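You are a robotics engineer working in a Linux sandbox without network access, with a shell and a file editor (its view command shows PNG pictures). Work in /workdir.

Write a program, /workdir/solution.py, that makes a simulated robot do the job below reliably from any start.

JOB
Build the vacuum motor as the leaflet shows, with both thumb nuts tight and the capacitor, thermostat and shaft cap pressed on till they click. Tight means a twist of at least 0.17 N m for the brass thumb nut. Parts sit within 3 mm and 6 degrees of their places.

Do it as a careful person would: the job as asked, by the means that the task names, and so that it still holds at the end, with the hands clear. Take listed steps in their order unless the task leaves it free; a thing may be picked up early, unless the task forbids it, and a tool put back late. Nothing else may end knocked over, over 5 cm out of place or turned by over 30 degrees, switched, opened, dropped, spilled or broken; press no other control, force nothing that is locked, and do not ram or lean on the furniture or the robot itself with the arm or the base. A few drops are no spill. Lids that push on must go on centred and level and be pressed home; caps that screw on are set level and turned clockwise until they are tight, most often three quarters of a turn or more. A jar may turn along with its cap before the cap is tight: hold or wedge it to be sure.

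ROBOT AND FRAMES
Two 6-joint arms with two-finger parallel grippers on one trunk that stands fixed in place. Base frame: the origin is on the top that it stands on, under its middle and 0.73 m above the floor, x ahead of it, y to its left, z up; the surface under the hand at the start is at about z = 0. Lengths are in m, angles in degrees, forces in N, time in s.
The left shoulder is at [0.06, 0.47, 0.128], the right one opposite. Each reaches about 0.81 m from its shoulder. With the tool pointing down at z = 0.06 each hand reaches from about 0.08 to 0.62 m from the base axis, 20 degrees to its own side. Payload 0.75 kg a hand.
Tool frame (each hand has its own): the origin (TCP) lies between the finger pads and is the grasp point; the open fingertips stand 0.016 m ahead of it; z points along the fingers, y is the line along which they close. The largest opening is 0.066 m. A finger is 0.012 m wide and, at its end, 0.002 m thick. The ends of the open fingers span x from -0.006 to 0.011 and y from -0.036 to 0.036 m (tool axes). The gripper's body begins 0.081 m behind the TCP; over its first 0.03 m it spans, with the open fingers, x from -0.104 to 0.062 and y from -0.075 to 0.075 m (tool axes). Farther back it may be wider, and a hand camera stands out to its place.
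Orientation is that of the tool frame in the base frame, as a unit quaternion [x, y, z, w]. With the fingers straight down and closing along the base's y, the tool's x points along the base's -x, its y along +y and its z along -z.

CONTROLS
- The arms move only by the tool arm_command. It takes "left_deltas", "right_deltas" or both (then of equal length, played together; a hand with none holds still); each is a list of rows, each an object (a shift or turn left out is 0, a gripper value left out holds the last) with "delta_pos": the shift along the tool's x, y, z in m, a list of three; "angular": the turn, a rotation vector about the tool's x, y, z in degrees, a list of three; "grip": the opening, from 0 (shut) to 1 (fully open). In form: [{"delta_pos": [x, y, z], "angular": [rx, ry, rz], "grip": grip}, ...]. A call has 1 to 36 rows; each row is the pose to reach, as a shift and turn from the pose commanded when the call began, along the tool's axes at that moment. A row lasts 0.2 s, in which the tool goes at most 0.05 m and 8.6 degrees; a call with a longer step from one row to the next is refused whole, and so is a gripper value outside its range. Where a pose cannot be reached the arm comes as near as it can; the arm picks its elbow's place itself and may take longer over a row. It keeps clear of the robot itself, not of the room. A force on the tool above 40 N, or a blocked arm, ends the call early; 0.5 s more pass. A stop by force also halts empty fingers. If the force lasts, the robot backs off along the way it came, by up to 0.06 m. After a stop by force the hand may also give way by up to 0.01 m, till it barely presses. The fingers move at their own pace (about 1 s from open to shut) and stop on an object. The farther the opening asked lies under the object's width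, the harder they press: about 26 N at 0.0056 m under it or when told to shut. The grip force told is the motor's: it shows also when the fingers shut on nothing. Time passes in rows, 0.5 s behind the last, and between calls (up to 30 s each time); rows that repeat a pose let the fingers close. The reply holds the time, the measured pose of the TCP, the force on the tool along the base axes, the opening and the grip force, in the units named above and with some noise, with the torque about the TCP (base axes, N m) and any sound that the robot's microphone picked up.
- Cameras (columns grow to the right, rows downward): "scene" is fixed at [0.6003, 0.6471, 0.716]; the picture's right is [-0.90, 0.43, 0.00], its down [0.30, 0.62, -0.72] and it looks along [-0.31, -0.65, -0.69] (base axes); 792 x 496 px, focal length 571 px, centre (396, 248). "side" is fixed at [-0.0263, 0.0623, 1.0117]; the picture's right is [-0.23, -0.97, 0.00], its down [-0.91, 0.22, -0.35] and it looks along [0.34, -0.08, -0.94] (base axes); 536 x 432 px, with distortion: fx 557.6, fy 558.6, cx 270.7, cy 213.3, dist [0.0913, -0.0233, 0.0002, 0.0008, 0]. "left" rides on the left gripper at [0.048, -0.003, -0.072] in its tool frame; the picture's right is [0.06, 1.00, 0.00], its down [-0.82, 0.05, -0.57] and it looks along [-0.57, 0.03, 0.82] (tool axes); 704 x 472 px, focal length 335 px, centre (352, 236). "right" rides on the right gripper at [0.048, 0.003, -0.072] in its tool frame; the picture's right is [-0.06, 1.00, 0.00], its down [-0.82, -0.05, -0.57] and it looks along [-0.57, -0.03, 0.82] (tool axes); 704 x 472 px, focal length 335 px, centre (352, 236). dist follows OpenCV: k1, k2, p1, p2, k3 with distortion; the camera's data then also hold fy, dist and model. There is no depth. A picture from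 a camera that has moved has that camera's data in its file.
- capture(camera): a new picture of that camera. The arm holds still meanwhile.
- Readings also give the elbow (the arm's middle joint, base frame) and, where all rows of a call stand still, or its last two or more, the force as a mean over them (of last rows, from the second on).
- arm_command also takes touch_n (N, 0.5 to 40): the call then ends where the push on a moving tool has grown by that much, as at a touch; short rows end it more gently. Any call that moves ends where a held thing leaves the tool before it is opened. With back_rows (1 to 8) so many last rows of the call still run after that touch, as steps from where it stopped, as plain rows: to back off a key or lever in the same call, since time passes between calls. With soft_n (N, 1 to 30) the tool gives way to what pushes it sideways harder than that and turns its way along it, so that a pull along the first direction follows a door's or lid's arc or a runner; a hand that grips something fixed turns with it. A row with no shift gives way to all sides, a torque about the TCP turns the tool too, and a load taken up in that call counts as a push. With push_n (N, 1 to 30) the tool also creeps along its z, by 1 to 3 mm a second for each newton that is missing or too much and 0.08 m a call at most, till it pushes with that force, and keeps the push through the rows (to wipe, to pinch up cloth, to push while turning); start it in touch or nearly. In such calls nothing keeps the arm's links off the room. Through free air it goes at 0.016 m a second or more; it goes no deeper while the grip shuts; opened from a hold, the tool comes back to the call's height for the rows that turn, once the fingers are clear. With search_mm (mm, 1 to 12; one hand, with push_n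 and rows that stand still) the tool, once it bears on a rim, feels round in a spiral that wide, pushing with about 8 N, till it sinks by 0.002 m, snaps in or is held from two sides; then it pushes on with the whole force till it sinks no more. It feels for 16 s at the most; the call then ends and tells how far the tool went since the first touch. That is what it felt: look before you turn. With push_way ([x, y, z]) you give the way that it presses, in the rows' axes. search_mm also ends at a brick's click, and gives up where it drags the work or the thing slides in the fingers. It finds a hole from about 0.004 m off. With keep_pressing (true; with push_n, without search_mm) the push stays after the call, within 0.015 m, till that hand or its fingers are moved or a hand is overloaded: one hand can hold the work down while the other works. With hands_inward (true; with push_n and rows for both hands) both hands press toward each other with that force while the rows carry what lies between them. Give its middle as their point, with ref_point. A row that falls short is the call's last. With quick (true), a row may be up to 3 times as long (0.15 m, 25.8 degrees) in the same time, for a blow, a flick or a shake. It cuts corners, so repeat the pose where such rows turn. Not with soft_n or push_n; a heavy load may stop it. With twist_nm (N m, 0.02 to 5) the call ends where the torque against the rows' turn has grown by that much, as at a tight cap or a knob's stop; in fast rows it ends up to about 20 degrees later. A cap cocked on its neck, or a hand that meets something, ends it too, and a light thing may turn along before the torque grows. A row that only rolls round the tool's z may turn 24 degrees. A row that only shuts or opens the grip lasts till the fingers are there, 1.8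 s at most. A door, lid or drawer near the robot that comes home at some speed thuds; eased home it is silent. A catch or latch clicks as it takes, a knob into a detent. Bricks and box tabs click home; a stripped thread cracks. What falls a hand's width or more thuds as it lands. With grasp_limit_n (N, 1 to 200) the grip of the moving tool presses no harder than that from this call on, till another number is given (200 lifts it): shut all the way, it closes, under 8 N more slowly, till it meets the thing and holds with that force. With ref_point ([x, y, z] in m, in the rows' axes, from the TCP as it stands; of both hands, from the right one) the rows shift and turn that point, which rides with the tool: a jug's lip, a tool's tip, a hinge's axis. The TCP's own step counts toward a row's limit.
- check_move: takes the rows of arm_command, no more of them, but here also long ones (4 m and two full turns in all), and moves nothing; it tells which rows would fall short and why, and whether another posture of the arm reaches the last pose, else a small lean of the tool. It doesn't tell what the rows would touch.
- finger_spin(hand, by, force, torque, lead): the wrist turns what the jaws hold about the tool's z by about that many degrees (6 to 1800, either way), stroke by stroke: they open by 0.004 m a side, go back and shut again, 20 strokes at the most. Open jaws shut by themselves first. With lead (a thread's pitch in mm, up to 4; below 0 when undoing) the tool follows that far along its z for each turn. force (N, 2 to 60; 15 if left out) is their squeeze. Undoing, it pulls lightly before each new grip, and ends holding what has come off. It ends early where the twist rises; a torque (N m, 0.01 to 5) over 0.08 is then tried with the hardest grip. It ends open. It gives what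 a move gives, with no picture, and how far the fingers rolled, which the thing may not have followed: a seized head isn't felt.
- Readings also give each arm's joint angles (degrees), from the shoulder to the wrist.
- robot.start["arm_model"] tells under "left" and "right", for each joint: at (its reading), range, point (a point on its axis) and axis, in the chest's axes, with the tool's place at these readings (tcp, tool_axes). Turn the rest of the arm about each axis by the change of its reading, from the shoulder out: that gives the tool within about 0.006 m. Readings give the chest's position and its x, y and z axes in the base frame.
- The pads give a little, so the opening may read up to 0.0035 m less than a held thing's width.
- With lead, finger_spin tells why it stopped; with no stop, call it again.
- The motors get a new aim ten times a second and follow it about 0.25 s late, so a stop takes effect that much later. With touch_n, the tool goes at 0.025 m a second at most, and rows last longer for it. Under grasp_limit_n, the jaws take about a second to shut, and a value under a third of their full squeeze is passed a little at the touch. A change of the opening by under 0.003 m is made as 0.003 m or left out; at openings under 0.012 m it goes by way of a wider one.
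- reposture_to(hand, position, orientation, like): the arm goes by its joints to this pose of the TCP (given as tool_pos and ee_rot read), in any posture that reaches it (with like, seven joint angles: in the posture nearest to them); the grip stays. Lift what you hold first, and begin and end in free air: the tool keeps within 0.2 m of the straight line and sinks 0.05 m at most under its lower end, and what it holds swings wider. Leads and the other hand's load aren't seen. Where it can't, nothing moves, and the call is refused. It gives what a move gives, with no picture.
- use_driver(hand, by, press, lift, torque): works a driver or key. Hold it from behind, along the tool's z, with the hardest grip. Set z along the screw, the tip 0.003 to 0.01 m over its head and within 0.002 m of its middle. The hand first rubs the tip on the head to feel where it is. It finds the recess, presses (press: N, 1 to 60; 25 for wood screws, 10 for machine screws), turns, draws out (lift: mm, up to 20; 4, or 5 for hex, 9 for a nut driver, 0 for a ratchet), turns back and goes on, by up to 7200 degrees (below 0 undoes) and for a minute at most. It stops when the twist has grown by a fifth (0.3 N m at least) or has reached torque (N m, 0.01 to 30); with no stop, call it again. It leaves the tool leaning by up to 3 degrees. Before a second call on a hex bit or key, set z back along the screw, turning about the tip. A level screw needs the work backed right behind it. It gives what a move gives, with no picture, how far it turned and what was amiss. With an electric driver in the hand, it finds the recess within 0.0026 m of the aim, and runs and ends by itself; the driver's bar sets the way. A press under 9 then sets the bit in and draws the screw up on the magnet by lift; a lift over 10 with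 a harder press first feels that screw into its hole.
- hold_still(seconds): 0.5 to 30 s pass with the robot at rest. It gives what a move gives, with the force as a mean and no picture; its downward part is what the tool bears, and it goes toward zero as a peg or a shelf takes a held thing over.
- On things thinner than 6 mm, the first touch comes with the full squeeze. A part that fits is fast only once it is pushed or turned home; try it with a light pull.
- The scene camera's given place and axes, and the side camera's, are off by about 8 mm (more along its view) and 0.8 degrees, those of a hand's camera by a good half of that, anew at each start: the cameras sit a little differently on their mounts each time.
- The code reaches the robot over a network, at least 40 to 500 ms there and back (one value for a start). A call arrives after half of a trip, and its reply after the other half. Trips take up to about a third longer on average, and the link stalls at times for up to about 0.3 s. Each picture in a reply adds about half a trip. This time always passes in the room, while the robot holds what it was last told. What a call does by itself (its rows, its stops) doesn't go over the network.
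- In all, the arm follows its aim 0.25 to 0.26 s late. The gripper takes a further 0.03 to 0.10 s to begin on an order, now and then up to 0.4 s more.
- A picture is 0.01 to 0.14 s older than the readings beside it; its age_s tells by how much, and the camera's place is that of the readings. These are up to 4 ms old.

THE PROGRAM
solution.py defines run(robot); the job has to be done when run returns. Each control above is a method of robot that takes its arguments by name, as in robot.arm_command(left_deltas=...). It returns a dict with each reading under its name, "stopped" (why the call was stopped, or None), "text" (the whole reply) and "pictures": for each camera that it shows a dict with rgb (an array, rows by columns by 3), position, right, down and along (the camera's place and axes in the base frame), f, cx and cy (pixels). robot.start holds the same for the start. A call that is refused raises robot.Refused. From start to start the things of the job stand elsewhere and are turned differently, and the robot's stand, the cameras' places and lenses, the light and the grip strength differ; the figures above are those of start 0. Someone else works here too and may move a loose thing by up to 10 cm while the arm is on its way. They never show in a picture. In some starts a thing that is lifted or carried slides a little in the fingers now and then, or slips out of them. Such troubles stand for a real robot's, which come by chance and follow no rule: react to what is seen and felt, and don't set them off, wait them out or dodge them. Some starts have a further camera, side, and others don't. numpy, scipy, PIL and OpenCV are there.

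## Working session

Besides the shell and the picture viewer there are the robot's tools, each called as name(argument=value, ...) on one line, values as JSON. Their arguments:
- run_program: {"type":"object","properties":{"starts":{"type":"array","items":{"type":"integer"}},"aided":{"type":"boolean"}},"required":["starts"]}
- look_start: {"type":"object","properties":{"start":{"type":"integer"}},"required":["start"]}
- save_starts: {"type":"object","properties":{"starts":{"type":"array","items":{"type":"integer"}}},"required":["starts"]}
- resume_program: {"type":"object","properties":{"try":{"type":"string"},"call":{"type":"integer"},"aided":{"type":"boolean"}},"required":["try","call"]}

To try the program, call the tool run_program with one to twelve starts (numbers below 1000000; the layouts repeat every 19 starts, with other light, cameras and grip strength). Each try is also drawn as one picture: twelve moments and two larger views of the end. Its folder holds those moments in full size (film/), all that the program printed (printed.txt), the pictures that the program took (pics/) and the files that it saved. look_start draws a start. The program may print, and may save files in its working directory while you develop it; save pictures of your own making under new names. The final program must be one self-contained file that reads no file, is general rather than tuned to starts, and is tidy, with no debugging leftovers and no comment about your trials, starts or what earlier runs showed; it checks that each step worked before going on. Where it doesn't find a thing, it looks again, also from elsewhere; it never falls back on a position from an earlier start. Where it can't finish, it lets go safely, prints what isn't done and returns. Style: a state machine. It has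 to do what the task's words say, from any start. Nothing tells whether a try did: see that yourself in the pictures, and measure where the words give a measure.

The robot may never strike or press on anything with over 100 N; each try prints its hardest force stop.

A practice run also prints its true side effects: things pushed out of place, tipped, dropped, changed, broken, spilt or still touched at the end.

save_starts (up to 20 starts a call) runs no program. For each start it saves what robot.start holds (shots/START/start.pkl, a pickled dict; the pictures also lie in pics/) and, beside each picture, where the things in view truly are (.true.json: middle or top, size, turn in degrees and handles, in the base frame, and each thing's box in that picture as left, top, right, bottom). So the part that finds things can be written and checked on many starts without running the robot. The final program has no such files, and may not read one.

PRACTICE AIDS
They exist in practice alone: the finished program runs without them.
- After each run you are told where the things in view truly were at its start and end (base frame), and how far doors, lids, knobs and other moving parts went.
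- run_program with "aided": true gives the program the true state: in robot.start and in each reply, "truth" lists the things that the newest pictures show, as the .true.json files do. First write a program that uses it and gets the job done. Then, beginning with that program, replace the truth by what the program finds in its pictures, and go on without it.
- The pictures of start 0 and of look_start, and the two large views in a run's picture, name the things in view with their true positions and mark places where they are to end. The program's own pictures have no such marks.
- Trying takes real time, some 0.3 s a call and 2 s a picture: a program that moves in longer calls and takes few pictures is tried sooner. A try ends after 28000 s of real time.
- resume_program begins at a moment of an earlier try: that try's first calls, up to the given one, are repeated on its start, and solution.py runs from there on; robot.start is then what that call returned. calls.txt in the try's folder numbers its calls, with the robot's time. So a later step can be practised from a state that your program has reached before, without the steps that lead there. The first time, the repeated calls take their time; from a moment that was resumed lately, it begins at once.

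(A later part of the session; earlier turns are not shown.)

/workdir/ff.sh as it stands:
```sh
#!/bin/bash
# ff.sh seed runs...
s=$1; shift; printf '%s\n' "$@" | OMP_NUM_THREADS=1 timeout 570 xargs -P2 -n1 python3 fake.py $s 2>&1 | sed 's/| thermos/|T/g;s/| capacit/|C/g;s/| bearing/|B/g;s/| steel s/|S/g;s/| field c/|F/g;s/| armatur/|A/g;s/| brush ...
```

```bash
cd /workdir; sed -n 1,14p fake.py; cat src/40_see.py
```

```text
"kinematic dry run of the whole job on a surveyed layout: fake.py RUN [seed]"
from off import *
import time,copy,traceback
def first_snap(run):
    d=sorted(glob.glob(f'runs/{run}*'))[0]
    return sorted(int(f.split('/')[-1][:-4]) for f in glob.glob(d+'/snap/*.pkl'))[1]
class Refused(Exception): pass
def dry(run,seed=0,verbose=False,n=None,prep=None,stop=None,skip=0):
    m,job,d=boot(run,n or first_snap(run));rng=np.random.default_rng(seed)
    m.LOG=lambda *a:None
    for k,v in vars(m.Job.__new__(m.Job)).items(): pass
    job.robot=types.SimpleNamespace(Refused=Refused)
    out=[];clock=[0.0]
    m.Arm.aim_for=lambda a,q,way=0,push=0:q
# ---------------------------------------------------------------- pictures

class Picture:
    """A hand camera's picture. Poses that its methods take and give are in the camera's frame."""

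    def __init__(self, data, arm=None):
        self.data, self.arm, self.joints, self.width, self.known = data, arm, None, None, (None, None)
        self.rgb = np.asarray(data["rgb"])[..., :3]
        self.focal, self.middle = data["f"], np.array([data["cx"], data["cy"]]) - 0.5
        axes = Rotation.from_matrix(np.c_[data["right"], data["down"], data["along"]]).as_matrix()
        self.read = pose(axes, data["position"])
        self.free = np.ones(self.rgb.shape[:2], np.uint8)

    @property
    @functools.lru_cache(maxsize=4)
    def tone(self):
        return cv2.log(cv2.GaussianBlur(self.rgb.astype(np.float32), (0, 0), 0.7) + 25)

    @property
    @functools.lru_cache(maxsize=4)
    def slopes(self):
        across = cv2.Sobel(self.tone, -1, 1, 0, scale=1 / 8)
        down = cv2.Sobel(self.tone, -1, 0, 1, scale=1 / 8)
        return cv2.merge([cv2.transform(a * b, np.full((1, 3), 1 / 3)) for a, b in ((across, across), (across, down), (down, down))])

    @property
    def camera(self):
        """Where the camera stood, by all that is known of the arm by now."""
        key = self.arm.errors.tobytes(), self.arm.mount.tobytes()
        if self.known[0] != key:
            self.known = key, self.arm.tool_at(self.joints) @ self.arm.mount
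        return self.known[1]

    def project(self, points):
        return points[..., :2] / np.maximum(points[..., 2:], 0.005) * self.focal + self.middle

    def rays(self, pixels):
        flat = (np.asarray(pixels, float) - self.middle) / self.focal
        return np.concatenate([flat, np.ones_like(flat[..., :1])], -1)

    @staticmethod
    def sample(layer, pixels, smooth=cv2.INTER_LINEAR):
        flat = pixels.reshape(-1, 2).astype(np.float32)
        padded = np.vstack([flat, np.zeros((-len(flat) % 512 + 512, 2), np.float32)])
        values = cv2.remap(layer, padded.reshape(-1, 512, 2), None, smooth, borderMode=cv2.BORDER_CONSTANT)
        return values.reshape(-1, *layer.shape[2:])[:len(flat)].reshape(*pixels.shape[:-1], *layer.shape[2:])

    def in_view(self, pixels):
        size = np.array(self.free.shape[::-1])
        inside = ((pixels > 3) & (pixels < size - 4)).all(-1)
        return inside & (self.sample(self.free, pixels, cv2.INTER_NEAREST) > 0)

    def across(self, points, tangents):
        """Unit normals, in the picture, of edges through the points."""
        along = unit(self.project(points + 0.1 * MM * tangents) - self.project(points))
        return np.stack([-along[..., 1], along[..., 0]], -1)

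    def contrast(self, pixels, normals):
        """From 0 to 1: how clear an edge with that normal is at each pixel."""
        xx, xy, yy = np.moveaxis(self.sample(self.slopes, pixels), -1, 0)
        u, v = normals[..., 0], normals[..., 1]
        square = xx * u * u + 2 * xy * u * v + yy * v * v
        return np.maximum(2 * square - xx - yy, 0) / (xx + yy + CLEAR_EDGE ** 2)


CLEAR_EDGE = 0.035


def hidden(points, bodies):
    """Which points (camera frame) lie behind one of the bodies, given as (shape, pose)."""
    covered = np.zeros(len(points), bool)
    for shape, frame in bodies:
        centre, rays = apply(frame, shape.centre), unit(points)
        near = ~covered & (np.linalg.norm(np.cross(rays, centre), axis=1) < shape.radius)
        if near.any():
            back = inverse(frame)
            covered[near] = shape.hides(apply(back, points[near]), back[:3, 3])
    return covered


def visible_edges(picture, members, frame, screens=(), limit=700):
    """The edge samples in sight of rigidly joined (shape, place) members, in their common frame."""
    points, tangents = [], []
    for shape, place in members:
        edge, along = shape.outline(inverse(frame @ place)[:3, 3])
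        points.append(apply(place, edge)), tangents.append(along @ place[:3, :3].T)
    points, tangents = np.vstack(points), np.vstack(tangents)
    seen = apply(frame, points)
    keep = (seen[:, 2] > 0.02) & (np.linalg.norm(np.cross(tangents @ frame[:3, :3].T, unit(seen)), axis=1) > 0.3)
    keep[keep] = ~hidden(seen[keep], [(shape, frame @ place) for shape, place in members] + list(screens))
    index = np.flatnonzero(keep)
    index = index[np.linspace(0, len(index) - 1, min(limit, len(index))).astype(int)]
    return points[index], tangents[index]


def edge_scores(picture, points, tangents, frames):
    """For each pose, the mean contrast along the edges and the share of them that is in view."""
    frames = np.asarray(frames)
    seen = points @ frames[:, :3, :3].transpose(0, 2, 1) + frames[:, None, :3, 3]
    pixels = picture.project(seen)
    normals = picture.across(seen, tangents @ frames[:, :3, :3].transpose(0, 2, 1))
    shown = picture.in_view(pixels)
    return (picture.contrast(pixels, normals) * shown).sum(1) / (shown.sum(1) + 10), shown.sum(1) / max(len(points), 1)


def best_slide(picture, points, tangents, frame, reach, step=1.5):
    """The shift in pixels, up to reach, that lays the edges best on those of the picture."""
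    seen = apply(frame, points)
    pixels, normals = picture.project(seen), picture.across(seen, tangents @ frame[:3, :3].T)
    line = np.arange(-(reach // step), reach // step + 1) * step
    slides = np.stack(np.meshgrid(line, line), -1).reshape(-1, 2)
    every = max(1, len(pixels) * len(slides) // 400000)
    moved = pixels[::every] + slides[:, None]
    shown = picture.in_view(moved)
    scores = (picture.contrast(moved, normals[::every]) * shown).sum(1) / (shown.sum(1) + 0.15 * shown.shape[1] + 5)
    return slides[np.argmax(scores * (1 - 0.1 * (slides ** 2).sum(1) / reach ** 2))]


def edge_pulls(picture, points, tangents, frame, reach):
    """For each edge sample: the way in pixels to the nearest clear edge, its weight, and its rate with a nudge."""
    seen = apply(frame, points)
    pixels, normals = picture.project(seen), picture.across(seen, tangents @ frame[:3, :3].T)
    offsets = np.arange(-2 * reach - 2, 2 * reach + 3) / 2
    along = normals[:, ::-1] * [-1, 1]
    lines = pixels[:, None] + offsets[None, :, None] * normals[:, None]
    profile = sum(picture.sample(picture.tone, lines + k * along[:, None]) for k in (-1.2, 0, 1.2)) / 3
    slope = np.sqrt(((profile[:, 2:] - profile[:, :-2]) ** 2).mean(2))
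    before, here, after = slope[:, :-2], slope[:, 1:-1], slope[:, 2:]
    offsets = offsets[2:-2]
    clear = here ** 2 / (here ** 2 + CLEAR_EDGE ** 2) * ((here >= before) & (here > after))
    rows, best = np.arange(len(points)), np.argmax(clear * np.exp(-0.7 * (offsets / reach) ** 2), 1)
    fine = 0.25 * (before - after)[rows, best] / np.minimum((before - 2 * here + after)[rows, best], -1e-6)
    pull = offsets[best] + np.clip(fine, -0.5, 0.5)
    weight = clear[rows, best] * picture.in_view(pixels) * picture.in_view(pixels + pull[:, None] * normals)
    depth = seen[:, 2:]
    rate = np.c_[normals, -(normals * seen[:, :2]).sum(1, keepdims=True) / depth] * picture.focal / depth
    return pull, weight, np.c_[rate, np.cross(seen - frame[:3, 3], rate)]


def certainty(shifts, turns, axes=np.eye(3)):
    """The information matrix of a nudge known to so many millimetres and degrees along the axes."""
    spreads = np.r_[np.broadcast_to(shifts, 3) * MM, np.radians(np.broadcast_to(turns, 3))]
    both = np.kron(np.eye(2), axes)
    return both @ np.diag(spreads ** -2.0) @ both.T


class Fit:
    """A pose found in a picture: score tells how well the edges agree, shown how much of them is in view."""

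    def __init__(self, frame, information, score, shown):
        self.frame, self.information, self.score, self.shown = frame, information, score, shown


def settle(picture, points, tangents, frame, expected, prior, reaches):
    for reach in reaches:
        pull, weight, rate = edge_pulls(picture, points, tangents, frame, reach)
        offset, step = gap(frame, expected), np.zeros(6)
        for _ in range(3):
            trust = weight / (1 + ((pull - rate @ step) / (0.35 * reach)) ** 2) ** 2 / max(2.0, len(points) / 120)
            information = rate.T @ (rate * trust[:, None]) + prior
            step = np.linalg.solve(information, rate.T @ (trust * pull) + prior @ offset)
        frame = nudge(frame, step)
    score, shown = edge_scores(picture, points, tangents, [frame])
    return Fit(frame, information, score[0], shown[0])


def fit(picture, members, expected, prior, screens=(), slide=0, start=None, tries=0, reaches=(4, 3, 2)):
    """Lays the members' edges on those of the picture, held near the expected pose by the prior.

    slide is how many pixels off the start may be; tries is the number of jolts out of a false rest.
    """
    def merit(found):
        offset = gap(found.frame, expected)
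        return found.score - 0.002 * offset @ prior @ offset

    frame = expected if start is None else start
    points, tangents = visible_edges(picture, members, frame, screens, 360)
    if len(points) >= 12 and slide:
        spot = picture.project(apply(frame, points).mean(0))
        moved = picture.rays(spot + best_slide(picture, points, tangents, frame, slide))
        frame = pose(swing(picture.rays(spot), moved)) @ frame
        points, tangents = visible_edges(picture, members, frame, screens, 360)
    if len(points) < 12:
        return Fit(frame, prior, 0.0, 0.0)
    best = settle(picture, points, tangents, frame, expected, prior, reaches)
    chance = np.random.default_rng(0)
    for attempt in range(tries):
        middle = apply(best.frame, np.median(points, 0))
        aside = np.eye(3) - np.outer(unit(middle), unit(middle))
        pinned = np.c_[aside, np.cross(middle - best.frame[:3, 3], aside).T] / (0.7 * MM)
        leeway = np.linalg.inv(prior + pinned.T @ pinned)
        jolt = np.linalg.cholesky(leeway) @ chance.normal(size=6) * (1.0, 0.5, 0.25)[attempt % 3]
        best = max(best, settle(picture, points, tangents, nudge(best.frame, jolt), expected, prior, reaches), key=merit)
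    points, tangents = visible_edges(picture, members, best.frame, screens)
    if len(points) < 12:
        return Fit(frame, prior, 0.0, 0.0)
    return settle(picture, points, tangents, best.frame, expected, prior, (2, 1.5))




def fit_and_learn(picture, members, predict, doubt, noise, **options):
    """One step of a Kalman filter: predict gives the members' pose for a change of the unknowns.

    Returns the fit, the change that it speaks for, and the doubt that is left.
    """
    expected = predict(np.zeros(len(doubt)))
    rate = np.array([gap(expected, predict(change)) for change in 1e-4 * np.eye(len(doubt))]).T / 1e-4
    unsure = rate @ doubt @ rate.T + noise(expected)
    found = fit(picture, members, expected, np.linalg.inv(unsure), **options)
    gain = doubt @ rate.T @ np.linalg.inv(unsure)
    return found, gain @ gap(expected, found.frame), doubt - gain @ (unsure - np.linalg.inv(found.information)) @ gain.T


def variance(shifts, turns, axes=np.eye(3), pivot=np.zeros(3)):
    """The covariance of a nudge whose turns are about a pivot."""
    lever = np.eye(6)
    lever[:3, 3:] = np.cross(-pivot, np.eye(3))
    return lever @ np.linalg.inv(certainty(shifts, turns, axes)) @ lever.T
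```

```bash
cd /workdir; cat src/65_spot.py
```

```text
# ---------------------------------------------------------------- finding parts by their paint and outline

# Each paint is a mix of (share, means, spreads) over log red/green, log blue/green and log brightness.
PAINTS = {
    "mat": [(0.85, -0.30, -0.17, 4.39, 0.04, 0.035, 0.20), (0.15, -0.26, -0.16, 3.95, 0.05, 0.05, 0.35)],
    "wood": [(0.80, 0.22, -0.37, 4.74, 0.035, 0.05, 0.22), (0.20, 0.22, -0.36, 4.25, 0.04, 0.06, 0.40)],
    "steel": [(0.65, 0.05, -0.06, 4.89, 0.07, 0.04, 0.28), (0.20, -0.25, -0.17, 4.10, 0.12, 0.05, 0.21),
              (0.15, 0.21, -0.36, 4.38, 0.05, 0.08, 0.19)],
    "grey": [(0.90, 0.02, -0.06, 4.60, 0.035, 0.035, 0.25), (0.10, -0.13, -0.11, 4.11, 0.07, 0.04, 0.20)],
    "iron": [(0.71, 0.01, -0.02, 4.31, 0.04, 0.04, 0.23), (0.29, 0.00, -0.13, 3.90, 0.21, 0.07, 0.37)],
    "black": [(0.73, 0.02, -0.04, 3.98, 0.04, 0.04, 0.23), (0.27, -0.08, -0.14, 3.69, 0.11, 0.09, 0.32)],
    "hole": [(0.6, 0.02, -0.10, 3.60, 0.10, 0.10, 0.40), (0.4, 0.15, -0.35, 3.80, 0.20, 0.25, 0.40)],
    "white": [(0.81, 0.04, -0.12, 5.05, 0.03, 0.04, 0.26), (0.19, 0.04, -0.16, 4.52, 0.05, 0.04, 0.23)],
    "copper": [(0.43, 0.54, -0.56, 4.37, 0.06, 0.08, 0.29), (0.39, 0.65, -0.74, 4.15, 0.05, 0.09, 0.29),
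               (0.18, 0.30, -0.34, 4.21, 0.14, 0.11, 0.68)],
    "brown": [(0.89, 0.48, -0.29, 4.27, 0.05, 0.05, 0.20), (0.11, 0.42, -0.34, 3.94, 0.13, 0.10, 0.33)],
    "brass": [(0.46, 0.27, -0.96, 4.51, 0.03, 0.10, 0.17), (0.39, -0.06, -0.83, 3.69, 0.12, 0.30, 0.25),
              (0.15, 0.19, -0.65, 4.47, 0.06, 0.12, 0.22)],
    "yellow": [(0.85, 0.19, -1.10, 4.75, 0.03, 0.11, 0.18), (0.15, 0.20, -1.25, 4.35, 0.04, 0.18, 0.22)],
    "red": [(0.55, 0.88, -0.14, 4.42, 0.13, 0.05, 0.20), (0.2, 0.56, -0.10, 4.59, 0.14, 0.04, 0.18),
            (0.25, 1.00, -0.24, 3.80, 0.13, 0.08, 0.28)]}
PAINT_INDEX = {name: index for index, name in enumerate(PAINTS)}
MAT_RGB, WOOD_RGB = np.array([62, 87, 72]), np.array([141, 112, 74])


def hues(rgb):
    logs = np.log(rgb + 10)
    return np.stack([logs[..., 0] - logs[..., 1], logs[..., 2] - logs[..., 1], logs.mean(-1)], -1)


def odds_table():
    """How much likelier each paint is than bare bench, in fortieths of a log.

    There is a row for each of 64 levels of red, green and blue: over the table, over the mat's edge and over the mat.
    The last row stands for a pixel that tells nothing.
    """
    colours = hues(np.indices((64, 64, 64), np.float32).reshape(3, -1).T * 4 + 2)
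    likely = [np.log(0.25 + sum(mix[0] * np.exp(-0.5 * (((colours - mix[1:4]) / mix[4:]) ** 2).sum(1)) / (15.7 * np.prod(mix[4:]))
                                for mix in mixes), dtype=np.float32) for mixes in PAINTS.values()]
    bare = np.maximum([likely[1], np.maximum(*likely[:2]), likely[0]], functools.reduce(np.maximum, likely) - 3.7)
    return np.stack([np.append(np.round(40 * np.clip(paint - bare, -3, 3)), 0).astype(np.int8) for paint in likely], 1)


ODDS = odds_table()


def on_level(picture, pixels, height):
    """Where the rays through pixels meet a level plane."""
    camera = picture.camera
    rays = picture.rays(pixels) @ camera[:3, :3].T
    return camera[:3, 3] + rays * (height - camera[2, 3]) / np.minimum(rays[..., 2:], -0.01)


def bench_view(picture):
    """The colours evened out by those of mat and table, each pixel's place on the bench, and the mat's pixels."""
    rgb = cv2.GaussianBlur(picture.rgb.astype(np.float32), (0, 0), 0.8)
    places = np.array([on_level(picture, row, MAT_TOP)[:, :2].astype(np.float32)
                       for row in np.indices(rgb.shape[:2], np.int16)[::-1].transpose(1, 2, 0)])
    red, blue, _ = np.moveaxis(hues(rgb), -1, 0)
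    bench = (picture.free > 0) & (abs(places[..., 0] - 0.29) < 0.29) & (abs(places[..., 1]) < 0.6)
    green = bench & (red < -0.17) & (blue < 0.1)
    wooden = bench & (abs(red - 0.22) < 0.12) & (abs(blue + 0.38) < 0.17)
    gain = np.median(np.vstack([MAT_RGB / (rgb[green] + 0.1), WOOD_RGB / (rgb[wooden] + 0.1), np.ones(3)]), 0)
    return np.clip(rgb * gain, 0, 255), places, green


def find_mat(pictures):
    """The mat's near right and far left corners."""
    points = []
    for picture in pictures:
        _, places, green = bench_view(picture)
        green = cv2.morphologyEx(green.astype(np.uint8), cv2.MORPH_OPEN, np.ones((7, 7), np.uint8)) > 0
        near = ((places - picture.camera[:2, 3]) ** 2).sum(2) + (picture.camera[2, 3] - MAT_TOP) ** 2 < 0.38 ** 2
        points.append(places[green & near][::3])
    return np.percentile(np.vstack(points), (0.05, 99.95), axis=0) + [[-0.001], [0.001]]


def with_odds(picture, scene):
    """A copy of the picture that has for each pixel its row in the table of odds."""
    rgb, places, _ = bench_view(picture)
    x, y = places[..., 0], places[..., 1]
    ground = np.digitize(np.min([x - scene.mat[0, 0], y - scene.mat[0, 1], scene.mat[1, 0] - x, scene.mat[1, 1] - y], 0), (-0.009, 0.009))
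    view = copy.copy(picture)
    view.free = picture.free * (x < scene.mat[1, 0] + 0.015) * (x > 0) * (abs(y) < 0.6)
    view.rows = np.where(view.free, ground * 64 ** 3 + (rgb.astype(np.uint8) >> 2) @ np.array([4096, 64, 1], np.int32), -1).astype(np.int32)
    return view


def odds_of(view, paint, every=1):
    return ODDS[view.rows[::every, ::every], PAINT_INDEX[paint]].astype(np.float32) / 40


def blank_out(view, clouds, frame=np.eye(4)):
    """Takes no more notice of what the outlines of clouds of points cover."""
    covered, to_camera = np.zeros_like(view.free), inverse(view.camera) @ frame
    for cloud in clouds:
        seen = apply(to_camera, cloud)
        seen = seen[seen[:, 2] > 0.03]
        if len(seen) > 2:
            cv2.fillConvexPoly(covered, cv2.convexHull(np.round(view.project(seen)).astype(np.int32)), 1)
    covered = cv2.dilate(covered, np.ones((7, 7), np.uint8)) > 0
    view.rows[covered], view.free[covered] = -1, 0


def painted_samples(view, shape, frame):
    """Face samples in sight of the camera, their paints, and the square millimetres that each stands for."""
    way = unit(apply(inverse(frame), view.camera[:3, 3]) - shape.centre)
    return samples_towards(shape, tuple(np.round(5 * way)), tuple(np.round(2 * frame[2, :3])))


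@functools.lru_cache(maxsize=2000)
def samples_towards(shape, way, up):
    every, way = max(1, len(shape.faces) // 330), unit(np.array(way))
    index = shape.shuffle[::every]
    index = index[shape.normals[index] @ way > 0.1]
    index = index[~shape.hides(shape.faces[index], shape.centre + 0.25 * way)]
    facing = shape.normals[index] @ way
    mirrors_bench = (shape.paints[index] == "steel") & ((2 * facing[:, None] * shape.normals[index] - way) @ up < 0)
    paints = np.array([PAINT_INDEX[paint] for paint in shape.paints[index]])
    return shape.faces[index], paints, facing * np.where(mirrors_bench, 0.05, 1) * every * (1.3 * shape.step / MM) ** 2


def paint_scores(view, samples, frames):
    """For each pose in the camera's frame, the mean odds of the samples' paints."""
    points, paints, areas = samples
    pixels = view.project(points @ frames[:, :3, :3].transpose(0, 2, 1) + frames[:, None, :3, 3])
    columns, rows = np.moveaxis(np.round(pixels).astype(int), -1, 0)
    height, width = view.free.shape
    inside = (columns >= 0) & (columns < width) & (rows >= 0) & (rows < height)
    return (ODDS[view.rows[rows.clip(0, height - 1), columns.clip(0, width - 1)], paints] * inside) @ areas / (40 * areas.sum())


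class Sighting(Thing):
    """A part as one picture shows it: quality tells how well colours and edges agree, lead how much better than in any other pose."""

    def __init__(self, kind, view, found, slant):
        seen = found.frame @ shift(*-kind.shape.centre)
        super().__init__(kind, view.camera @ seen, slant)
        samples = painted_samples(view, kind.shape, self.frame)
        self.view, self.shown, self.lead = view, found.shown, 0.0
        self.size = math.sqrt(samples[2].sum()) * (0.9 if slant else 1)
        self.quality = paint_scores(view, samples, seen[None])[0] / 3 / max(found.shown, 0.6) + 2.5 * (found.score - 0.45)
        self.merit = self.size * self.quality * self.shown


def resting_poses(scene, kind, view, pixel):
    """Groups of like poses in which a part may lie at a pixel: level, or propped on the mat's edge if that is near."""
    shape, place, camera = kind.shape, on_level(view, pixel, 0.018), view.camera[:3, 3]
    gaps = np.r_[place[:2] - scene.mat[0], scene.mat[1] - place[:2]]
    hinge = np.cross(Z, (-X, -Y, X, Y)[np.argmin(gaps)])
    props = [(0, floor) for floor in {MAT_TOP * (gaps.min() > margin) for margin in (-0.005, 0.008)}]
    if abs(gaps.min()) < min(shape.radius, 0.045) + 0.003:
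        props += [(slant, 0) for slant in (16, 32, 48)]
    for rotations in kind.postures(9 if shape.radius > 0.04 else 18):
        size = np.ptp(shape.cloud @ rotations[0].T, axis=0)
        for slant, floor in props:
            if slant and size[2] > 1.1 * size[:2].min():
                continue
            group = []
            for rotation in about(hinge, slant) @ rotations:
                height = floor - ((shape.cloud - shape.centre) @ rotation[2]).min()
                centre = camera + (place - camera) * (height - camera[2]) / (place[2] - camera[2])
                group.append(pose(rotation, centre - rotation @ shape.centre))
            yield group, slant


def slid(view, shape, frame, reach):
    """The level shift of a pose, up to reach, that suits the colours best, and how well."""
    line, to_camera = np.linspace(-reach, reach, 7), inverse(view.camera)
    trials = np.tile(frame, (49, 1, 1))
    trials[:, :2, 3] += np.stack(np.meshgrid(line, line), -1).reshape(-1, 2)
    scores = paint_scores(view, painted_samples(view, shape, frame), to_camera @ trials)
    return scores.max(), trials[scores.argmax()]


def sight(view, scene, kind, pixel, thorough):
    """The likely ways to explain what lies round a pixel as a part of that kind; if thorough, at every heading."""
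    rough = []
    for group, slant in resting_poses(scene, kind, view, pixel):
        trials = sorted((slid(view, kind.shape, frame, 0.25 * kind.shape.radius + 0.003) for frame in group), key=lambda trial: -trial[0])
        others = [trial for trial in trials if np.linalg.norm(gap(trial[1], trials[0][1])[3:]) > 0.7]
        rough += [(*trial, slant) for trial in (trials if thorough and not slant else trials[:1] + others[:not slant])]
    least = max(0.5, 0.6 * max(trial[0] for trial in rough))
    return [refine(view, kind, frame, slant) for score, frame, slant in rough if score > least]


def refine(view, kind, frame, slant):
    """Brings a rough pose onto the colours, then onto the edges."""
    shape, to_camera, chance = kind.shape, inverse(view.camera), np.random.default_rng(0)
    middle, centred = frame @ shift(*shape.centre), shift(*-shape.centre)
    samples, tilt = painted_samples(view, shape, frame), 8 if slant else 0.7
    leeway = np.r_[np.array([1, 1, 0]) * (0.05 * shape.radius + MM), np.radians([tilt / 2, tilt / 2, 4])]
    for scale in (1, 0.6, 0.3):
        steps = np.vstack([np.zeros(6), chance.normal(size=(40, 6)) * leeway * scale])
        trials = np.tile(middle, (len(steps), 1, 1))
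        trials[:, :3, :3] = Rotation.from_rotvec(steps[:, 3:]).as_matrix() @ middle[:3, :3]
        trials[:, :3, 3] += steps[:, :3]
        middle = trials[paint_scores(view, samples, to_camera @ trials @ centred).argmax()]
    prior = certainty((2.5, 2.5, 3 if slant else 1.5), (tilt, tilt, 5), to_camera[:3, :3])
    return Sighting(kind, view, fit(view, [(shape, centred)], to_camera @ middle, prior), slant)


def sharpened(sighting, view):
    """A sighting from close by, with its distance taken from its size in the picture."""
    shape = sighting.kind.shape
    to_camera, tilt = inverse(view.camera), 8 if sighting.slant else 1
    prior = certainty(3, (tilt, tilt, 5), to_camera[:3, :3])
    found = fit(view, [(shape, shift(*-shape.centre))], to_camera @ sighting.frame @ shift(*shape.centre), prior, slide=9, tries=9)
    return Sighting(sighting.kind, view, found, sighting.slant)


def print_on_top(picture, scene, capacitor):
    """How much more print the capacitor shows near its top than near its foot."""
    frame = inverse(picture.camera) @ sharpened(capacitor, with_odds(picture, scene)).frame
    side = -np.sign(frame[:3, 1] @ frame[:3, 3])
    if abs(frame[:3, 1] @ unit(frame[:3, 3])) < 0.25:
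        return 0.0
    marks = []
    for middle in (17.5, 6.5):
        patch = np.array([[(x, side * 6.25, middle + z) for x in np.linspace(-6, 6, 25)] for z in np.linspace(-3, 3, 13)]) * MM
        pixels = picture.project(apply(frame, patch))
        if not picture.in_view(pixels).all():
            return 0.0
        tone = picture.sample(picture.tone, pixels)[..., 0]
        marks.append((np.percentile(tone, 90, axis=1) - tone.mean(1)).mean())
    return marks[0] - marks[1]


def seeds(view, kind):
    """Pixels round which a kind's key paints are thick."""
    size = min(kind.shape.radius, 0.035) * view.focal / view.camera[2, 3] / 2
    thick = cv2.GaussianBlur(np.max([odds_of(view, paint, 2) for paint in kind.keys], 0, initial=0), (0, 0), 0.6 * size)
    peaks = (thick >= cv2.dilate(thick, np.ones((int(size) | 1,) * 2, np.uint8))) & (thick > 0.28)
    return 2.0 * np.argwhere(peaks)[:, ::-1]


def overlap(a, b):
    """Whether two things claim the same room."""
    small, large = sorted((a, b), key=lambda thing: thing.kind.shape.radius)
    away = (apply(large.frame, large.kind.shape.cloud) - small.centre) * [1, 1, 0.5]
    return np.linalg.norm(away, axis=1).min() < 0.009 or np.linalg.norm((large.centre - small.centre)[:2]) < 0.018


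def alike(a, b):
    """Whether two things are the same to the eye, the capacitor's print aside."""
    frames = [a.frame] + [a.frame @ a.kind.over] * (a.kind.shape is CAPACITOR)
    return (a.kind is b.kind and np.linalg.norm(a.centre - b.centre) < 0.009 + 0.1 * a.kind.shape.radius
            and min(a.kind.difference(frame, b.frame) for frame in frames) < 22)


def share_in_view(picture, thing):
    seen = apply(inverse(picture.camera) @ thing.frame, thing.kind.shape.cloud[::5])
    return picture.in_view(picture.project(seen)).mean() * (0.05 < seen[0, 2] < 0.4)


def resighted(thing, view):
    return refine(view, thing.kind, slid(view, thing.kind.shape, thing.frame, 0.007)[1], thing.slant)


def confirmed(sighting, scene, views, look):
    """The best of the sightings that all views give of the same pose, with the quality of them all."""
    sightings = [sighting] + [look(sighting, view) for view in views if view is not sighting.view and share_in_view(view, sighting) > 0.8]
    weights = [each.shown * (0.3 / np.linalg.norm(each.centre - each.view.camera[:3, 3])) ** 2 for each in sightings]
    best = copy.copy(max(sightings, key=lambda each: each.quality * each.shown))
    best.quality = np.dot(weights, [each.quality for each in sightings]) / (sum(weights) + 0.3)
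    best.quality -= 60 * max(scene.sunk(apply(best.frame, best.kind.shape.cloud)) - 0.003, 0)
    best.merit = best.quality * math.sqrt(best.size)
    return best


def spot(pictures, scene, stock, known=None):
    """The loose parts that pictures show, at most as many as are in stock; or only what lies where a known thing lay."""
    views, kept = [with_odds(picture, scene) for picture in pictures], []
    for view in views:
        blank_out(view, scene.fixtures)
        for shape, place in scene.built:
            blank_out(view, shape.pieces, scene.housing @ place)
    for large in (True, False):
        sightings, distinct = [], []
        for view in views:
            for kind in [kind for kind in stock if stock[kind] and (kind.shape.radius > 0.03) == large]:
                if known:
                    sightings += [resighted(known, view), sharpened(known, view)]
                for pixel in seeds(view, kind):
                    place = on_level(view, pixel, 0.02)
                    close = not known or np.linalg.norm((place - known.centre)[:2]) < 0.02 + kind.shape.radius
                    if close and np.linalg.norm(place - view.camera[:3, 3]) < 0.42:
                        sightings += sight(view, scene, kind, pixel, bool(known) and not large and view in views[-2:])
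        for sighting in sorted(sightings, key=lambda each: -each.merit):
            rivals = [other for other in distinct if np.linalg.norm(other.centre - sighting.centre) < 0.02]
            if sighting.quality > 0.25 and sighting.shown > 0.55 and len(rivals) < 8 and not any(alike(sighting, other) for other in rivals):
                distinct.append(sighting)
        ranked = sorted((confirmed(each, scene, views, sharpened if known else resighted) for each in distinct), key=lambda each: -each.merit)
        for sighting in ranked:
            spare = stock[sighting.kind] > sum(other.kind is sighting.kind for other in kept)
            if spare and sighting.quality > 0.25 and not any(overlap(sighting, other) for other in kept):
                rivals = [other.quality for other in ranked if overlap(sighting, other) and not alike(sighting, other)]
                sighting.lead = sighting.quality - max(rivals, default=0)
                kept.append(sighting)
                for view in views:
                    blank_out(view, sighting.kind.shape.pieces, sighting.frame)
    return kept


def find_deck(pictures, scene):
    """Roughly where the middle of the housing's grey deck is."""
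    grid = np.mgrid[0.05:0.55:0.004, -0.4:0.4:0.004, MAT_TOP + DECK * MM:1][..., 0].transpose(1, 2, 0)
    total, count = 0, 0.5
    for picture in pictures:
        view = with_odds(picture, scene)
        pixels = view.project(apply(inverse(view.camera), grid))
        total, count = total + view.sample(odds_of(view, "grey"), pixels), count + view.in_view(pixels)
    grey = cv2.GaussianBlur(total / count, (0, 0), 9)
    return grid[np.unravel_index(grey.argmax(), grey.shape)]


def sight_housing(picture, scene, deck):
    """The housing's pose: its round body gives the place, its two black sockets the heading."""
    view, to_camera = with_odds(picture, scene), inverse(picture.camera)
    frame = slid(view, DRUM, shift(deck[0], deck[1], MAT_TOP), 0.045)[1]
    frame = slid(view, DRUM, frame, 0.012)[1]
    prior = certainty((8, 8, 10), (3, 3, 0.1), to_camera[:3, :3])
    frame = picture.camera @ fit(picture, [(DRUM, np.eye(4))], to_camera @ frame, prior, slide=15, tries=15).frame
    turned = [slid(view, SOCKETS, frame @ pose(about(Z, yaw)), 0.003) for yaw in range(0, 360, 3)]
    return max(turned, key=lambda trial: trial[0])[1]
```

```bash
cd /workdir; cat src/30_parts.py; cat sm.sh lg.sh; ls runs | tail -30; df -h . | tail -1
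```

```text
# ---------------------------------------------------------------- the parts, measured in millimetres

STUD, PIN, DECK = 38, 42.5, 44
STUD_HOLES = [(-STUD, 0, 3.4), (STUD, 0, 3.4)]


def frame_of_blocks(x, y, width, depth, wall, low, high, paint):
    left, right, near, far = x - width / 2, x + width / 2, y - depth / 2, y + depth / 2
    return [block(xs, ys, low, high, paint) for xs, ys in (
        ((left, right), (near, near + wall)), ((left, right), (far - wall, far)),
        ((left, left + wall), (near, far)), ((right - wall, right), (near, far)))]


def windings(low, high):
    pieces = []
    for middle in (90, 270):
        angles = np.radians(middle + np.linspace(-55, 55, 5))
        for a, b in zip(angles, angles[1:]):
            corners = [(r * math.cos(t), r * math.sin(t)) for r, t in ((20.8, a), (27.8, a), (27.8, b), (20.8, b))]
            pieces.append(Solid(low, high, "copper", outline=corners))
    return pieces


def span(sign, a, b):
    return sorted((sign * a, sign * b))


SIDES = (-1, 1)
HOUSING = Shape(
    disc(127.7, 37.6, DECK, "grey", "steel", bore=9.6), disc(132.2, 10, 37.6, "steel"),
    disc(35.7, DECK, DECK + 4.6, "grey", bore=26.7),
    disc(22.7, DECK, DECK + 5.5, "black", bore=16.5, at=(27, -41.8)),
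    *frame_of_blocks(-26, -40.9, 26.3, 19.4, 2.7, DECK, DECK + 5.7, "black"), step=2)
DRUM, SOCKETS = Shape(*HOUSING.solids[:3], step=2), Shape(*HOUSING.solids[3:])
RODS = [Shape(disc(5.1, DECK, 143.6, "steel", at=(s * STUD, 0)), disc(6, 143.6, 158, "steel", at=(s * STUD, 0))) for s in SIDES]
THERMOSTAT = Shape(disc(15.6, 0, 17, "black"), disc(15.6, 17, 22, "steel"), step=1)
CAPACITOR = Shape(block((-10, 10), (-6.25, 6.25), 0, 24, "yellow"), step=1)
BEARING = Shape(disc(26, 0, 11.8, "steel", bore=21), disc(21, 0.1, 11.7, "red", bore=15),
                disc(15, 0, 11.8, "steel", bore=9.6), step=1)
SPACER = Shape(disc(16, 0, 32, "steel", bore=6.5), step=1)
COIL = Shape(plate([(46, 11), (24.7, 27.7)], 7, 29, "iron", holes=STUD_HOLES + [(0, 0, 19.5)]),
             *windings(0, 7), *windings(29, 36))
ARMATURE = Shape(
    disc(9, 0, 21.5, "steel"), disc(13, 21.5, 27.5, "steel"), disc(13.5, 27.5, 30.5, "copper", top=27),
    disc(27, 30.5, 40, "copper", top=31), disc(35.6, 40, 67, "iron"), disc(32.5, 67, 80.6, "copper", top=26),
    disc(22.3, 80.6, 105.7, "copper"), disc(9, 105.7, 160, "steel"))
PLATE = Shape(
    plate([(47, 9), (14, 24.1)], 17, 22, "brown", holes=STUD_HOLES + [(0, 0, 12.75)]),
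    *[block((-12.1, 12.1), span(s, 20, 52), 17, 22, "brown") for s in SIDES],
    *[block(span(t, 8.5, 11.7), span(s, 16.2, 46), 22, 26.2, "brown") for s in SIDES for t in SIDES],
    *[disc(3.8, 22, 33, "brass", at=(0, s * PIN)) for s in SIDES],
    *[disc(16, 0, 17, "brown", at=(s * STUD, 0), bore=6.8) for s in SIDES])
BRUSH = Shape(disc(16, 0, 17.8, "black", bore=5.5), block((-8, 8), (-24.5, -6), 0, 18, "brass"),
              block((-3.2, 3.2), (-29, -24.5), 3, 14, "black"), step=1)
NYLON = Shape(disc(16, 0, 18.6, "white", bore=6.4), step=1)
BRACKET = Shape(
    plate([(49, 10.1), (15, 26.7)], 0, 5.7, "grey", holes=STUD_HOLES + [(0, 0, 7.6)]),
    disc(35.8, 5.7, 10.4, "grey", bore=26.5), *[block((-12, 12), span(s, 21.9, 26.7), 5.7, 13.6, "grey") for s in SIDES])
NUT = Shape(disc(22, 10, 22, "brass", bore=5.8), disc(14.4, 0, 10, "brass", bore=5.8), step=1)
BLADE = np.array([(9.4, -1), (24.5, -1), (24.5, 1), (9.4, 1)])
FAN = Shape(disc(50, 0, 2.5, "white", bore=9.7), disc(19.2, 2.5, 24, "white", bore=9.7),
            *[Solid(2.5, 13.5, "white", outline=BLADE @ about(Z, angle)[:2, :2]) for angle in range(0, 360, 45)])
CAP = Shape(disc(17.2, 0, 10, "red", bore=9.6), disc(17.2, 10, 12.3, "red"), disc(17.2, 12.3, 14.6, "red", top=13.5), step=1)
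STAND = Shape(disc(44, 0, 27, "wood", bore=10.2))


#!/bin/bash
# sm.sh rundir: one line a step: moves, pecks, times
python3 - "$@" <<'P'
import sys,re,glob
for r in sys.argv[1:]:
  for d in sorted(glob.glob(f'/workdir/runs/{r}*')):
    print('==',d.split('/')[-1]);cur=[];t0=0;n0=0;pecks=0
    for l in open(d+'/log.txt'):
        w=l.split()
        if len(w)<3 or not w[0].isdigit(): print(l.rstrip()[:150]);continue
        n,t=int(w[0]),int(w[1][:-1])
        if w[2]=='move': cur.append(f"{w[3][0]}{w[5]}"+('*' if 'goal' in l else ''))
        elif w[2]=='seen' and ' n0 ' not in l: cur.append('v')
        elif w[2]=='INSERT': cur.append('I');
        elif w[2]=='LOWER': cur.append('L')
        elif w[2]=='WATCH': cur.append('w')
        elif w[2]=='shove': cur.append('s')
        elif w[2]=='press': cur.append('p'+w[3])
        elif w[2]=='CENTRE': cur.append('C')
        elif w[2]=='CHECK' and 'SLID' in l: cur.append('slid')
        elif w[2]=='SHOWS': cur.append('+' if 'True' in l else '-')
        elif w[2]=='TROUBLE': cur.append(f"[{n}!{' '.join(w[3:])[-26:]}]")
        elif w[2]=='!' and 'snap' not in l: cur.append(f"[{n} {' '.join(w[4:])[:60]}]")
        elif w[2] in('TICK_OFF','REPORT'):
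            s=' '.join(cur).replace('I w w','I');s=re.sub(r'(?<=[swL]) (?=[swL]\b)','',s)
            print(f"{n0}-{n} {t-t0}s {' '.join(w[3:-3])[:9]}: {s}");cur=[];t0=t;n0=n
    if cur: print(n0,'-',n,' '.join(cur))
P
#!/bin/bash
# lg.sh run [from] [to] [pattern to exclude]: compact log; glides only while near the motor
grep -v "${4:- fit }" $(ls -d /workdir/runs/$1*|head -1)/log.txt | awk -v a=${2:-0} -v b=${3:-99999} '($1+0>=a && $1+0<=b) || $1+0==0' | grep -v 'glide . miss[^o]*$\|PLAN\|APPROACH\|GRASP\|CHOOSE\|SCREW\|TICK\|INSPECT\|LOWER\|RELEASE' | sed 's/  */ /g;s/\[ /[/g;s/ \]/]/g;s/glide . miss.* off /off /;s/ play \[0. 0. 0.\] \[0. 0. 0.\]//;s/ M\[[^]]*\]//' | cut -c1-${W:-170}
032_start8
032_start9
033_start13
033_start14
033_start15
033_start16
033_start17
033_start18
033_start2
034_start2
035_start2
036_start16
037_start2
038_start2
039_start0
040_start0
041_start0
042_start19
042_start20
042_start21
042_start22
042_start23
042_start24
042_start26
042_start27
042_start29
042_start32
042_start35
042_start36
043_start24
/dev/vda        252G  6.7G   75G   9% /
```

```bash
cd /workdir; ./ff.sh 1 042_start20 042_start35 042_start19 042_start21 042_start22 042_start23 042_start24 042_start26 042_start27 042_start29 042_start32 042_start36
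```

```text
042_start20 1 cpu35 sim1023 |T l60 l10* |C l-45 l60 l10* |B r-30* |S l30* |S l20* |F l5* |A l-50* |P l10* |b r0* |b r20* |n r20* |n r10* |E r10* |N r10* sweep60 |N r5* sweep99 |B r10* |f r10* |c r5*
042_start35 1 cpu54 sim1131 |T l50 l10* |C l-140(6) <plan 6s> RRT4:3s <put_down 8s> l-45 RRT4:0s l10* |B r40* |S l30* |S l30* |F l5* |A l40* |P l10* |b r10 l10* |b r20* |n l10* RRT4:0s |n r20* |E r45* |N r10 l10* sweep57 |N r10 l5* sweep96 |B l-30* |f r30* |c r30*
042_start19 1 cpu41 sim1124 |T l60 l10* |C l50 l10* |B l40* |S l30* |S l20* |F l10* |A l90 l45* |P l20* |b r0* |b r20 r10* RRT4:0s |n l-70 <plan 6s> l40* |n r10* |E r10* |N r10 l5* sweep96 |N r5* sweep102 |B r10* |f r10* |c r10*
042_start21 1 cpu40 sim1085 |T l50 l10* |C l-180 <plan 11s> l-40 l10* |B l40* |S l30* |S l30* |F l5* |A r45* |P l10* |b l10* |b r10 l10* |n l30* |n r20* |E l10* |N l5* sweep93 |N r10 l5* sweep72 |B r30* |f l30* |c r30*
042_start22 1 cpu34 sim1154 |T l-45 l10* |C l50 l10* |B l40* |S l30* |S l30* |F l5* |A l45* |P l10* |b l0* |b r10 l10* |n r40* |n r20* |E r40* |N r10 l5* sweep96 |N r140 r60 l5* sweep66 |B l30* |f r45* |c r30*
042_start23 1 cpu47 sim1037 |T l40 r10* |C l-5 <plan 17s> r-50 r10* |B r30* |S r30* |S r45* |F l30* |A r50* |P l10 r10* |b r10* |b r10* |n r10* |n r10* |E r10* |N r5* sweep66 |N r5* sweep96 |B r10* |f r10* |c r5*
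042_start24 1 cpu38 sim1111 |T l-40 l10* |C l-45 l5 <plan 10s> l-45 l10* |B l30* |S l30* |S l30* l30* |F l5* |A l-50* |P l10* |b r10* |b r10 l10* |n l10* |n r10* |E r20* |N r10 l5* RRT4:1s sweep99 |N r5* sweep96 |B l10* |f r20* |c r20*
042_start26 1 cpu34 sim992 |T l-45 l10* |C l50 l10* |B l40* |S l30* |S l-40* |F l5* |A r45* |P l10* |b l20* |b l10* |n l10* |n r10* |E r20* |N r10 l5* RRT3:0s sweep102 |N r5* sweep96 |B l10* |f r20* |c r20*
042_start27 1 cpu39 sim1043 |T l60 l10* |C l-180 <plan 12s> r-45 RRT3:1s r10* |B r-40* |S l30* |S r40* |F l10* |A l-80 l40* |P l20* |b r10* |b r10* |n r20* |n r10* |E r10* |N l5* sweep96 |N r5* sweep96 |B l45* |f r10* |c r10*
042_start29 1 cpu34 sim1073 |T l60 l10* |C l45 RRT4:1s l10* RRT3:0s |B l40* |S l30* |S l45* |F l5* |A l100 l50* |P l10* |b r20* |b r10 l10* |n l20* |n r10* |E r20* |N r10 l5* sweep102 |N r10* sweep102 |B r20* |f r20* |c r20*
042_start32 1 cpu39 sim1148 |T l90 l-45 l10* |C l50 l10* |B l40* |S l30* |S l30* |F l5* |A l-80 l40* |P l10* |b r10* |b r-20* |n r20* |n r50* |E r20* |N r10 l10* sweep99 |N r140 r50 r5* sweep96 |B l20* |f r20* |c r20*
042_start36 1 cpu39 sim1015 |T l50 l10* |C l5 <plan 15s> l-45 l10* |B l-40* |S l30* |S l20* |F l10* |A l40* |P l20* |b r10* |b r20* |n l20* RRT4:0s |n r10* |E l20* |N r10 l5* sweep93 |N r5* sweep93 |B l20* |f r10* |c r10*
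```

```bash
cd /workdir; ./ff.sh 2 032_start6 032_start9 032_start11 032_start12 033_start14 033_start15 033_start18 033_start16
```

```text
032_start9 2 cpu48 sim1164 |T l100 <plan 6s> l50 l10* |C l100 <plan 12s> l50 l10* |B l40* |S l30* |S l30* |F l5* |A l100 l45* |P l10* |b l0* |b r10 l10* |n l10* |n r20* |E l20* |N l5* sweep99 |N r10 l5* sweep63 |B l5* |f r45* |c r30*
032_start6 2 cpu49 sim1160 |T l50 l10* |C l45 l-180 l-30*(6) |B l40* RRT4:1s RRT3:5s <bring 6s> |S l30* |S l30* |F l5* |A l100 r40* |P l10* |b l10* |b l40* |n l5* |n l0* |E l10* |N r10 l5* sweep105 |N r10 l5* sweep66 |B l10* |f r30* |c r50 l5*
032_start11 2 cpu27 sim1048 |T l45 l10* |C l-50 l-50 l10* |B l-40* |S l30* |S l30* |F l5* |A l100 l50* |P l10* |b r10* |b r30* |n l20* |n r10* |E r20* |N r10 l5* RRT3:0s sweep96 |N r5* sweep99 |B r20* |f r20* |c r20*
032_start12 2 cpu28 sim969 |T l50 l10* |C l-45 l-30* |B l30* |S l30* |S l40* |F l10* |A l-50* |P l20* |b l10* |b r10* |n r10* |n r10* |E r10* |N r10* RRT3:0s sweep42 |N r5* sweep96 |B r20* |f r20* |c r10*
033_start15 2 cpu41 sim1119 |T l-90 l-90 l-30* |C l50 l50 l10* |B l40* |S l20* |S l30* |F l10* |A l100 l45* |P l40* |b r20* |b r10* |n r10* |n r20* |E r10 RRT4:0s l20* RRT3:0s |N r10* sweep102 |N r140 r50 RRT4:1s l5* sweep93 |B r20* |f r20* |c r20*
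033_start14 2 cpu53 sim1104 |T l50 r10* |C r-50 l-80 <plan 18s> l-45 l10* |B l40* |S l30* |S l30* |F l5* l0* |A l100 l100 l40* |P l10* |b r30* |b r10 l10* |n l30* |n r10* |E r20* |N l5* sweep102 |N r10* sweep93 |B r20* |f r20* |c r20*
033_start18 2 cpu48 sim1179 |T l-120 <plan 6s> r60 l10* |C l-90 <plan 11s> l-45 l10* |B l40* |S l30* |S l30* |F l5* l5* |A l-80 l40* |P l10* |b l20* |b r30 l0* |n l30* |n r20* |E l30* |N l10* sweep93 |N r10 l5* sweep66 |B r30* |f r45* |c r30*
033_start16 2 cpu38 sim1100 |T l50 l10* |C l-120 l-140(6) <plan 6s> l-30*(6) |B r40* |S l30* |S l30* |F l5* |A l40* |P l10* |b r10 l10* |b r20* |n l10* |n r20* |E r50* |N r10 l10* RRT3:0s sweep63 |N r10 l5* sweep96 |B l-30* |f r30* |c r30*
```

```bash
cd /workdir; ./sm.sh 042_start22 042_start29 042_start36 042_start32 | cut -c1-220
```

```text
== 042_start22
0-108 208s thermosta: l-45 l10* I L p12 p17 + +
108-158 91s capacitor: l50 l10* slid I L p12 p17 + +
158-194 66s bearing: l40* I ssL + +
194-318 236s steel spa: l30* I [213! motor is not where it was] l45* I ssswsswL - +
318-421 203s steel spa: l30* I [336!part is not in the fingers] [341!part is not in the fingers] slid l-40* I sL + +
421-454 64s field coi: l5* I L + +
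454-501 88s armature: l40* I I sL - - +
501-545 70s brush pla: l10* I I s I L + +
545-580 62s brush: l5* I sLsw + +
580-627 92s brush: r10 l10* I L + +
627-701 132s nylon spa: l40* [633 None ['the left forearm leant on something, up to 6 N']] [634 None ['the left forearm leant on something, up to 31 N', 'ha] [635 stopped in row 10 (left hand): the arm was blocked (forea
701-731 50s nylon spa: r20* [702 None ['hardest press of base, trunk or arm so far: 41 N', 's] [703 None ['hardest press of base, trunk or arm so far: 41 N', 's] [705 None ['hardest press of base, trunk or arm so far: 41
731-767 64s end brack: r40* [732 None ['hardest press of base, trunk or arm so far: 41 N', 's] [733 None ['hardest press of base, trunk or arm so far: 41 N', 's] [735 None ['hardest press of base, trunk or arm so far: 41
767-912 251s thumb nut: r10 [768 None ['hardest press of base, trunk or arm so far: 41 N', 's] [769 None ['hardest press of base, trunk or arm so far: 41 N', 's] [771 None ['hardest press of base, trunk or arm so far: 41
912-1096 320s thumb nut: r140 [913 None ['hardest press of base, trunk or arm so far: 41 N', 's] [914 None ['hardest press of base, trunk or arm so far: 41 N', 's] [915 None ['hardest press of base, trunk or arm so far: 
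1096-1134 61s bearing: l20* [1097 None ['hardest press of base, trunk or arm so far: 41 N', 's] [1098 None ['hardest press of base, trunk or arm so far: 41 N', 's] [1099 None ['hardest press of base, trunk or arm so far:
1134-1164 53s fan: r45* [1135 None ['hardest press of base, trunk or arm so far: 41 N', 's] [1136 None ['hardest press of base, trunk or arm so far: 41 N', 's] [1138 None ['hardest press of base, trunk or arm so far: 41 
1164-1195 60s shaft cap: r30* [1165 None ['hardest press of base, trunk or arm so far: 41 N', 's] [1166 None ['hardest press of base, trunk or arm so far: 41 N', 's] [1167 None ['hardest press of base, trunk or arm so fa
1195-1197 9s : [1196 None ['hardest press of base, trunk or arm so far: 41 N', 's] [1197 None ['hardest press of base, trunk or arm so far: 41 N', 's]
== 042_start29
0-106 191s thermosta: l60 l10* I L p12 p17 + +
106-157 92s capacitor: l45 l10* I L p12 p17 + +
157-187 53s bearing: l40* I L + +
187-284 183s steel spa: l30* I [205! motor is not where it was] r40* I L + -
284-320 70s steel spa: l45* I L - +
320-353 55s field coi: l5* I L + +
353-414 102s armature: l100 slid l50* I I L - - +
414-457 58s brush pla: l10* I I I L + +
457-486 47s brush: r30* I L + -
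486-576 155s brush: r10 l10* [510!e part is not where it was] l-10* I sL + +
576-606 53s nylon spa: l20* I L + +
606-637 47s nylon spa: r10* I L + +
637-672 55s end brack: r30* I I L + -
672-815 229s thumb nut: r10 l5* I L C C C C C C C + +
815-1219 679s thumb nut: r10* I L C [859 None ['heard: thud']] [859!is not between the fingers] r-140 r50 l5* I [957! motor is not where it was] l5* I [1019! motor is not where it was] r10* I [1084! motor is not where it
== 042_start36
0-110 209s thermosta: l50 l10* I sL p12 p17 + +
110-166 115s capacitor: l-90 l-50 l10* slid I L p12 p17 p22 + +
166-279 198s bearing: l-40* [180 stopped in row 1 (left hand): the held thing left the tool; ] [180!the part slipped] r-40* I ssswsswssL + +
279-380 200s steel spa: l30* I [299! motor is not where it was] l-40* I L - +
380-416 68s steel spa: l40* I L - +
416-448 58s field coi: l10* I L + +
448-492 84s armature: l40* I I L - - +
492-536 69s brush pla: l20* I slid wws I I L + +
536-565 51s brush: r10* I slid wwL + +
565-595 52s brush: r10* I L + +
595-625 59s nylon spa: r10* I sL + +
625-655 48s nylon spa: r10* I L + +
655-750 175s end brack: l20* [666 stopped in row 6 (left hand): the held thing left the tool; ] [666!the part slipped] r20* v v v slid I I L + +
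750-1522 1246s thumb nut: r10* I sL C C C C C C C C C C C C [979!is no room to turn the nut] C [1077!is not between the fingers] C C C C [1234!is not between the fingers] C [1326 stopped in row 3 (right hand): the held t
== 042_start32
0-109 244s thermosta: l90 l-30* slid I L p12 p17 p22 + +
109-166 130s capacitor: l50 l50 r10* slid I L p12 p17 + +
166-194 58s bearing: l40* I L + +
194-268 161s steel spa: l30* [200 None ["left hand out of reach, approached as far as the arm ] [200!the arm was stopped] l-40* I L - +
268-306 77s steel spa: l30* I L - +
306-340 68s field coi: l5* I sL + +
340-402 118s armature: l-80 l40* I I L - - +
402-446 72s brush pla: l10* I I s I L + +
446-474 56s brush: r10* I L + +
474-599 274s brush: r30* I w slid wsL I w slid wsss slid wL I [527!part is not in the fingers] slid r-30* I L + +
599-631 64s nylon spa: r20* I sL + -
631-661 60s nylon spa: r50* I L + +
661-696 70s end brack: r20* I I L + +
696-1011 581s thumb nut: r10 l10* I L C C C C C C C [846!is not between the fingers] C [927!is not between the fingers] C + -
1011 - 1682 r140 r-50 r5* I w w s L C C C C C C C [1181!is not between the fingers] C C [1299 stopped in row 6 (right hand): the held thing left the tool;] [1299!the part slipped] C [1379!is not between the fingers] C C 
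```

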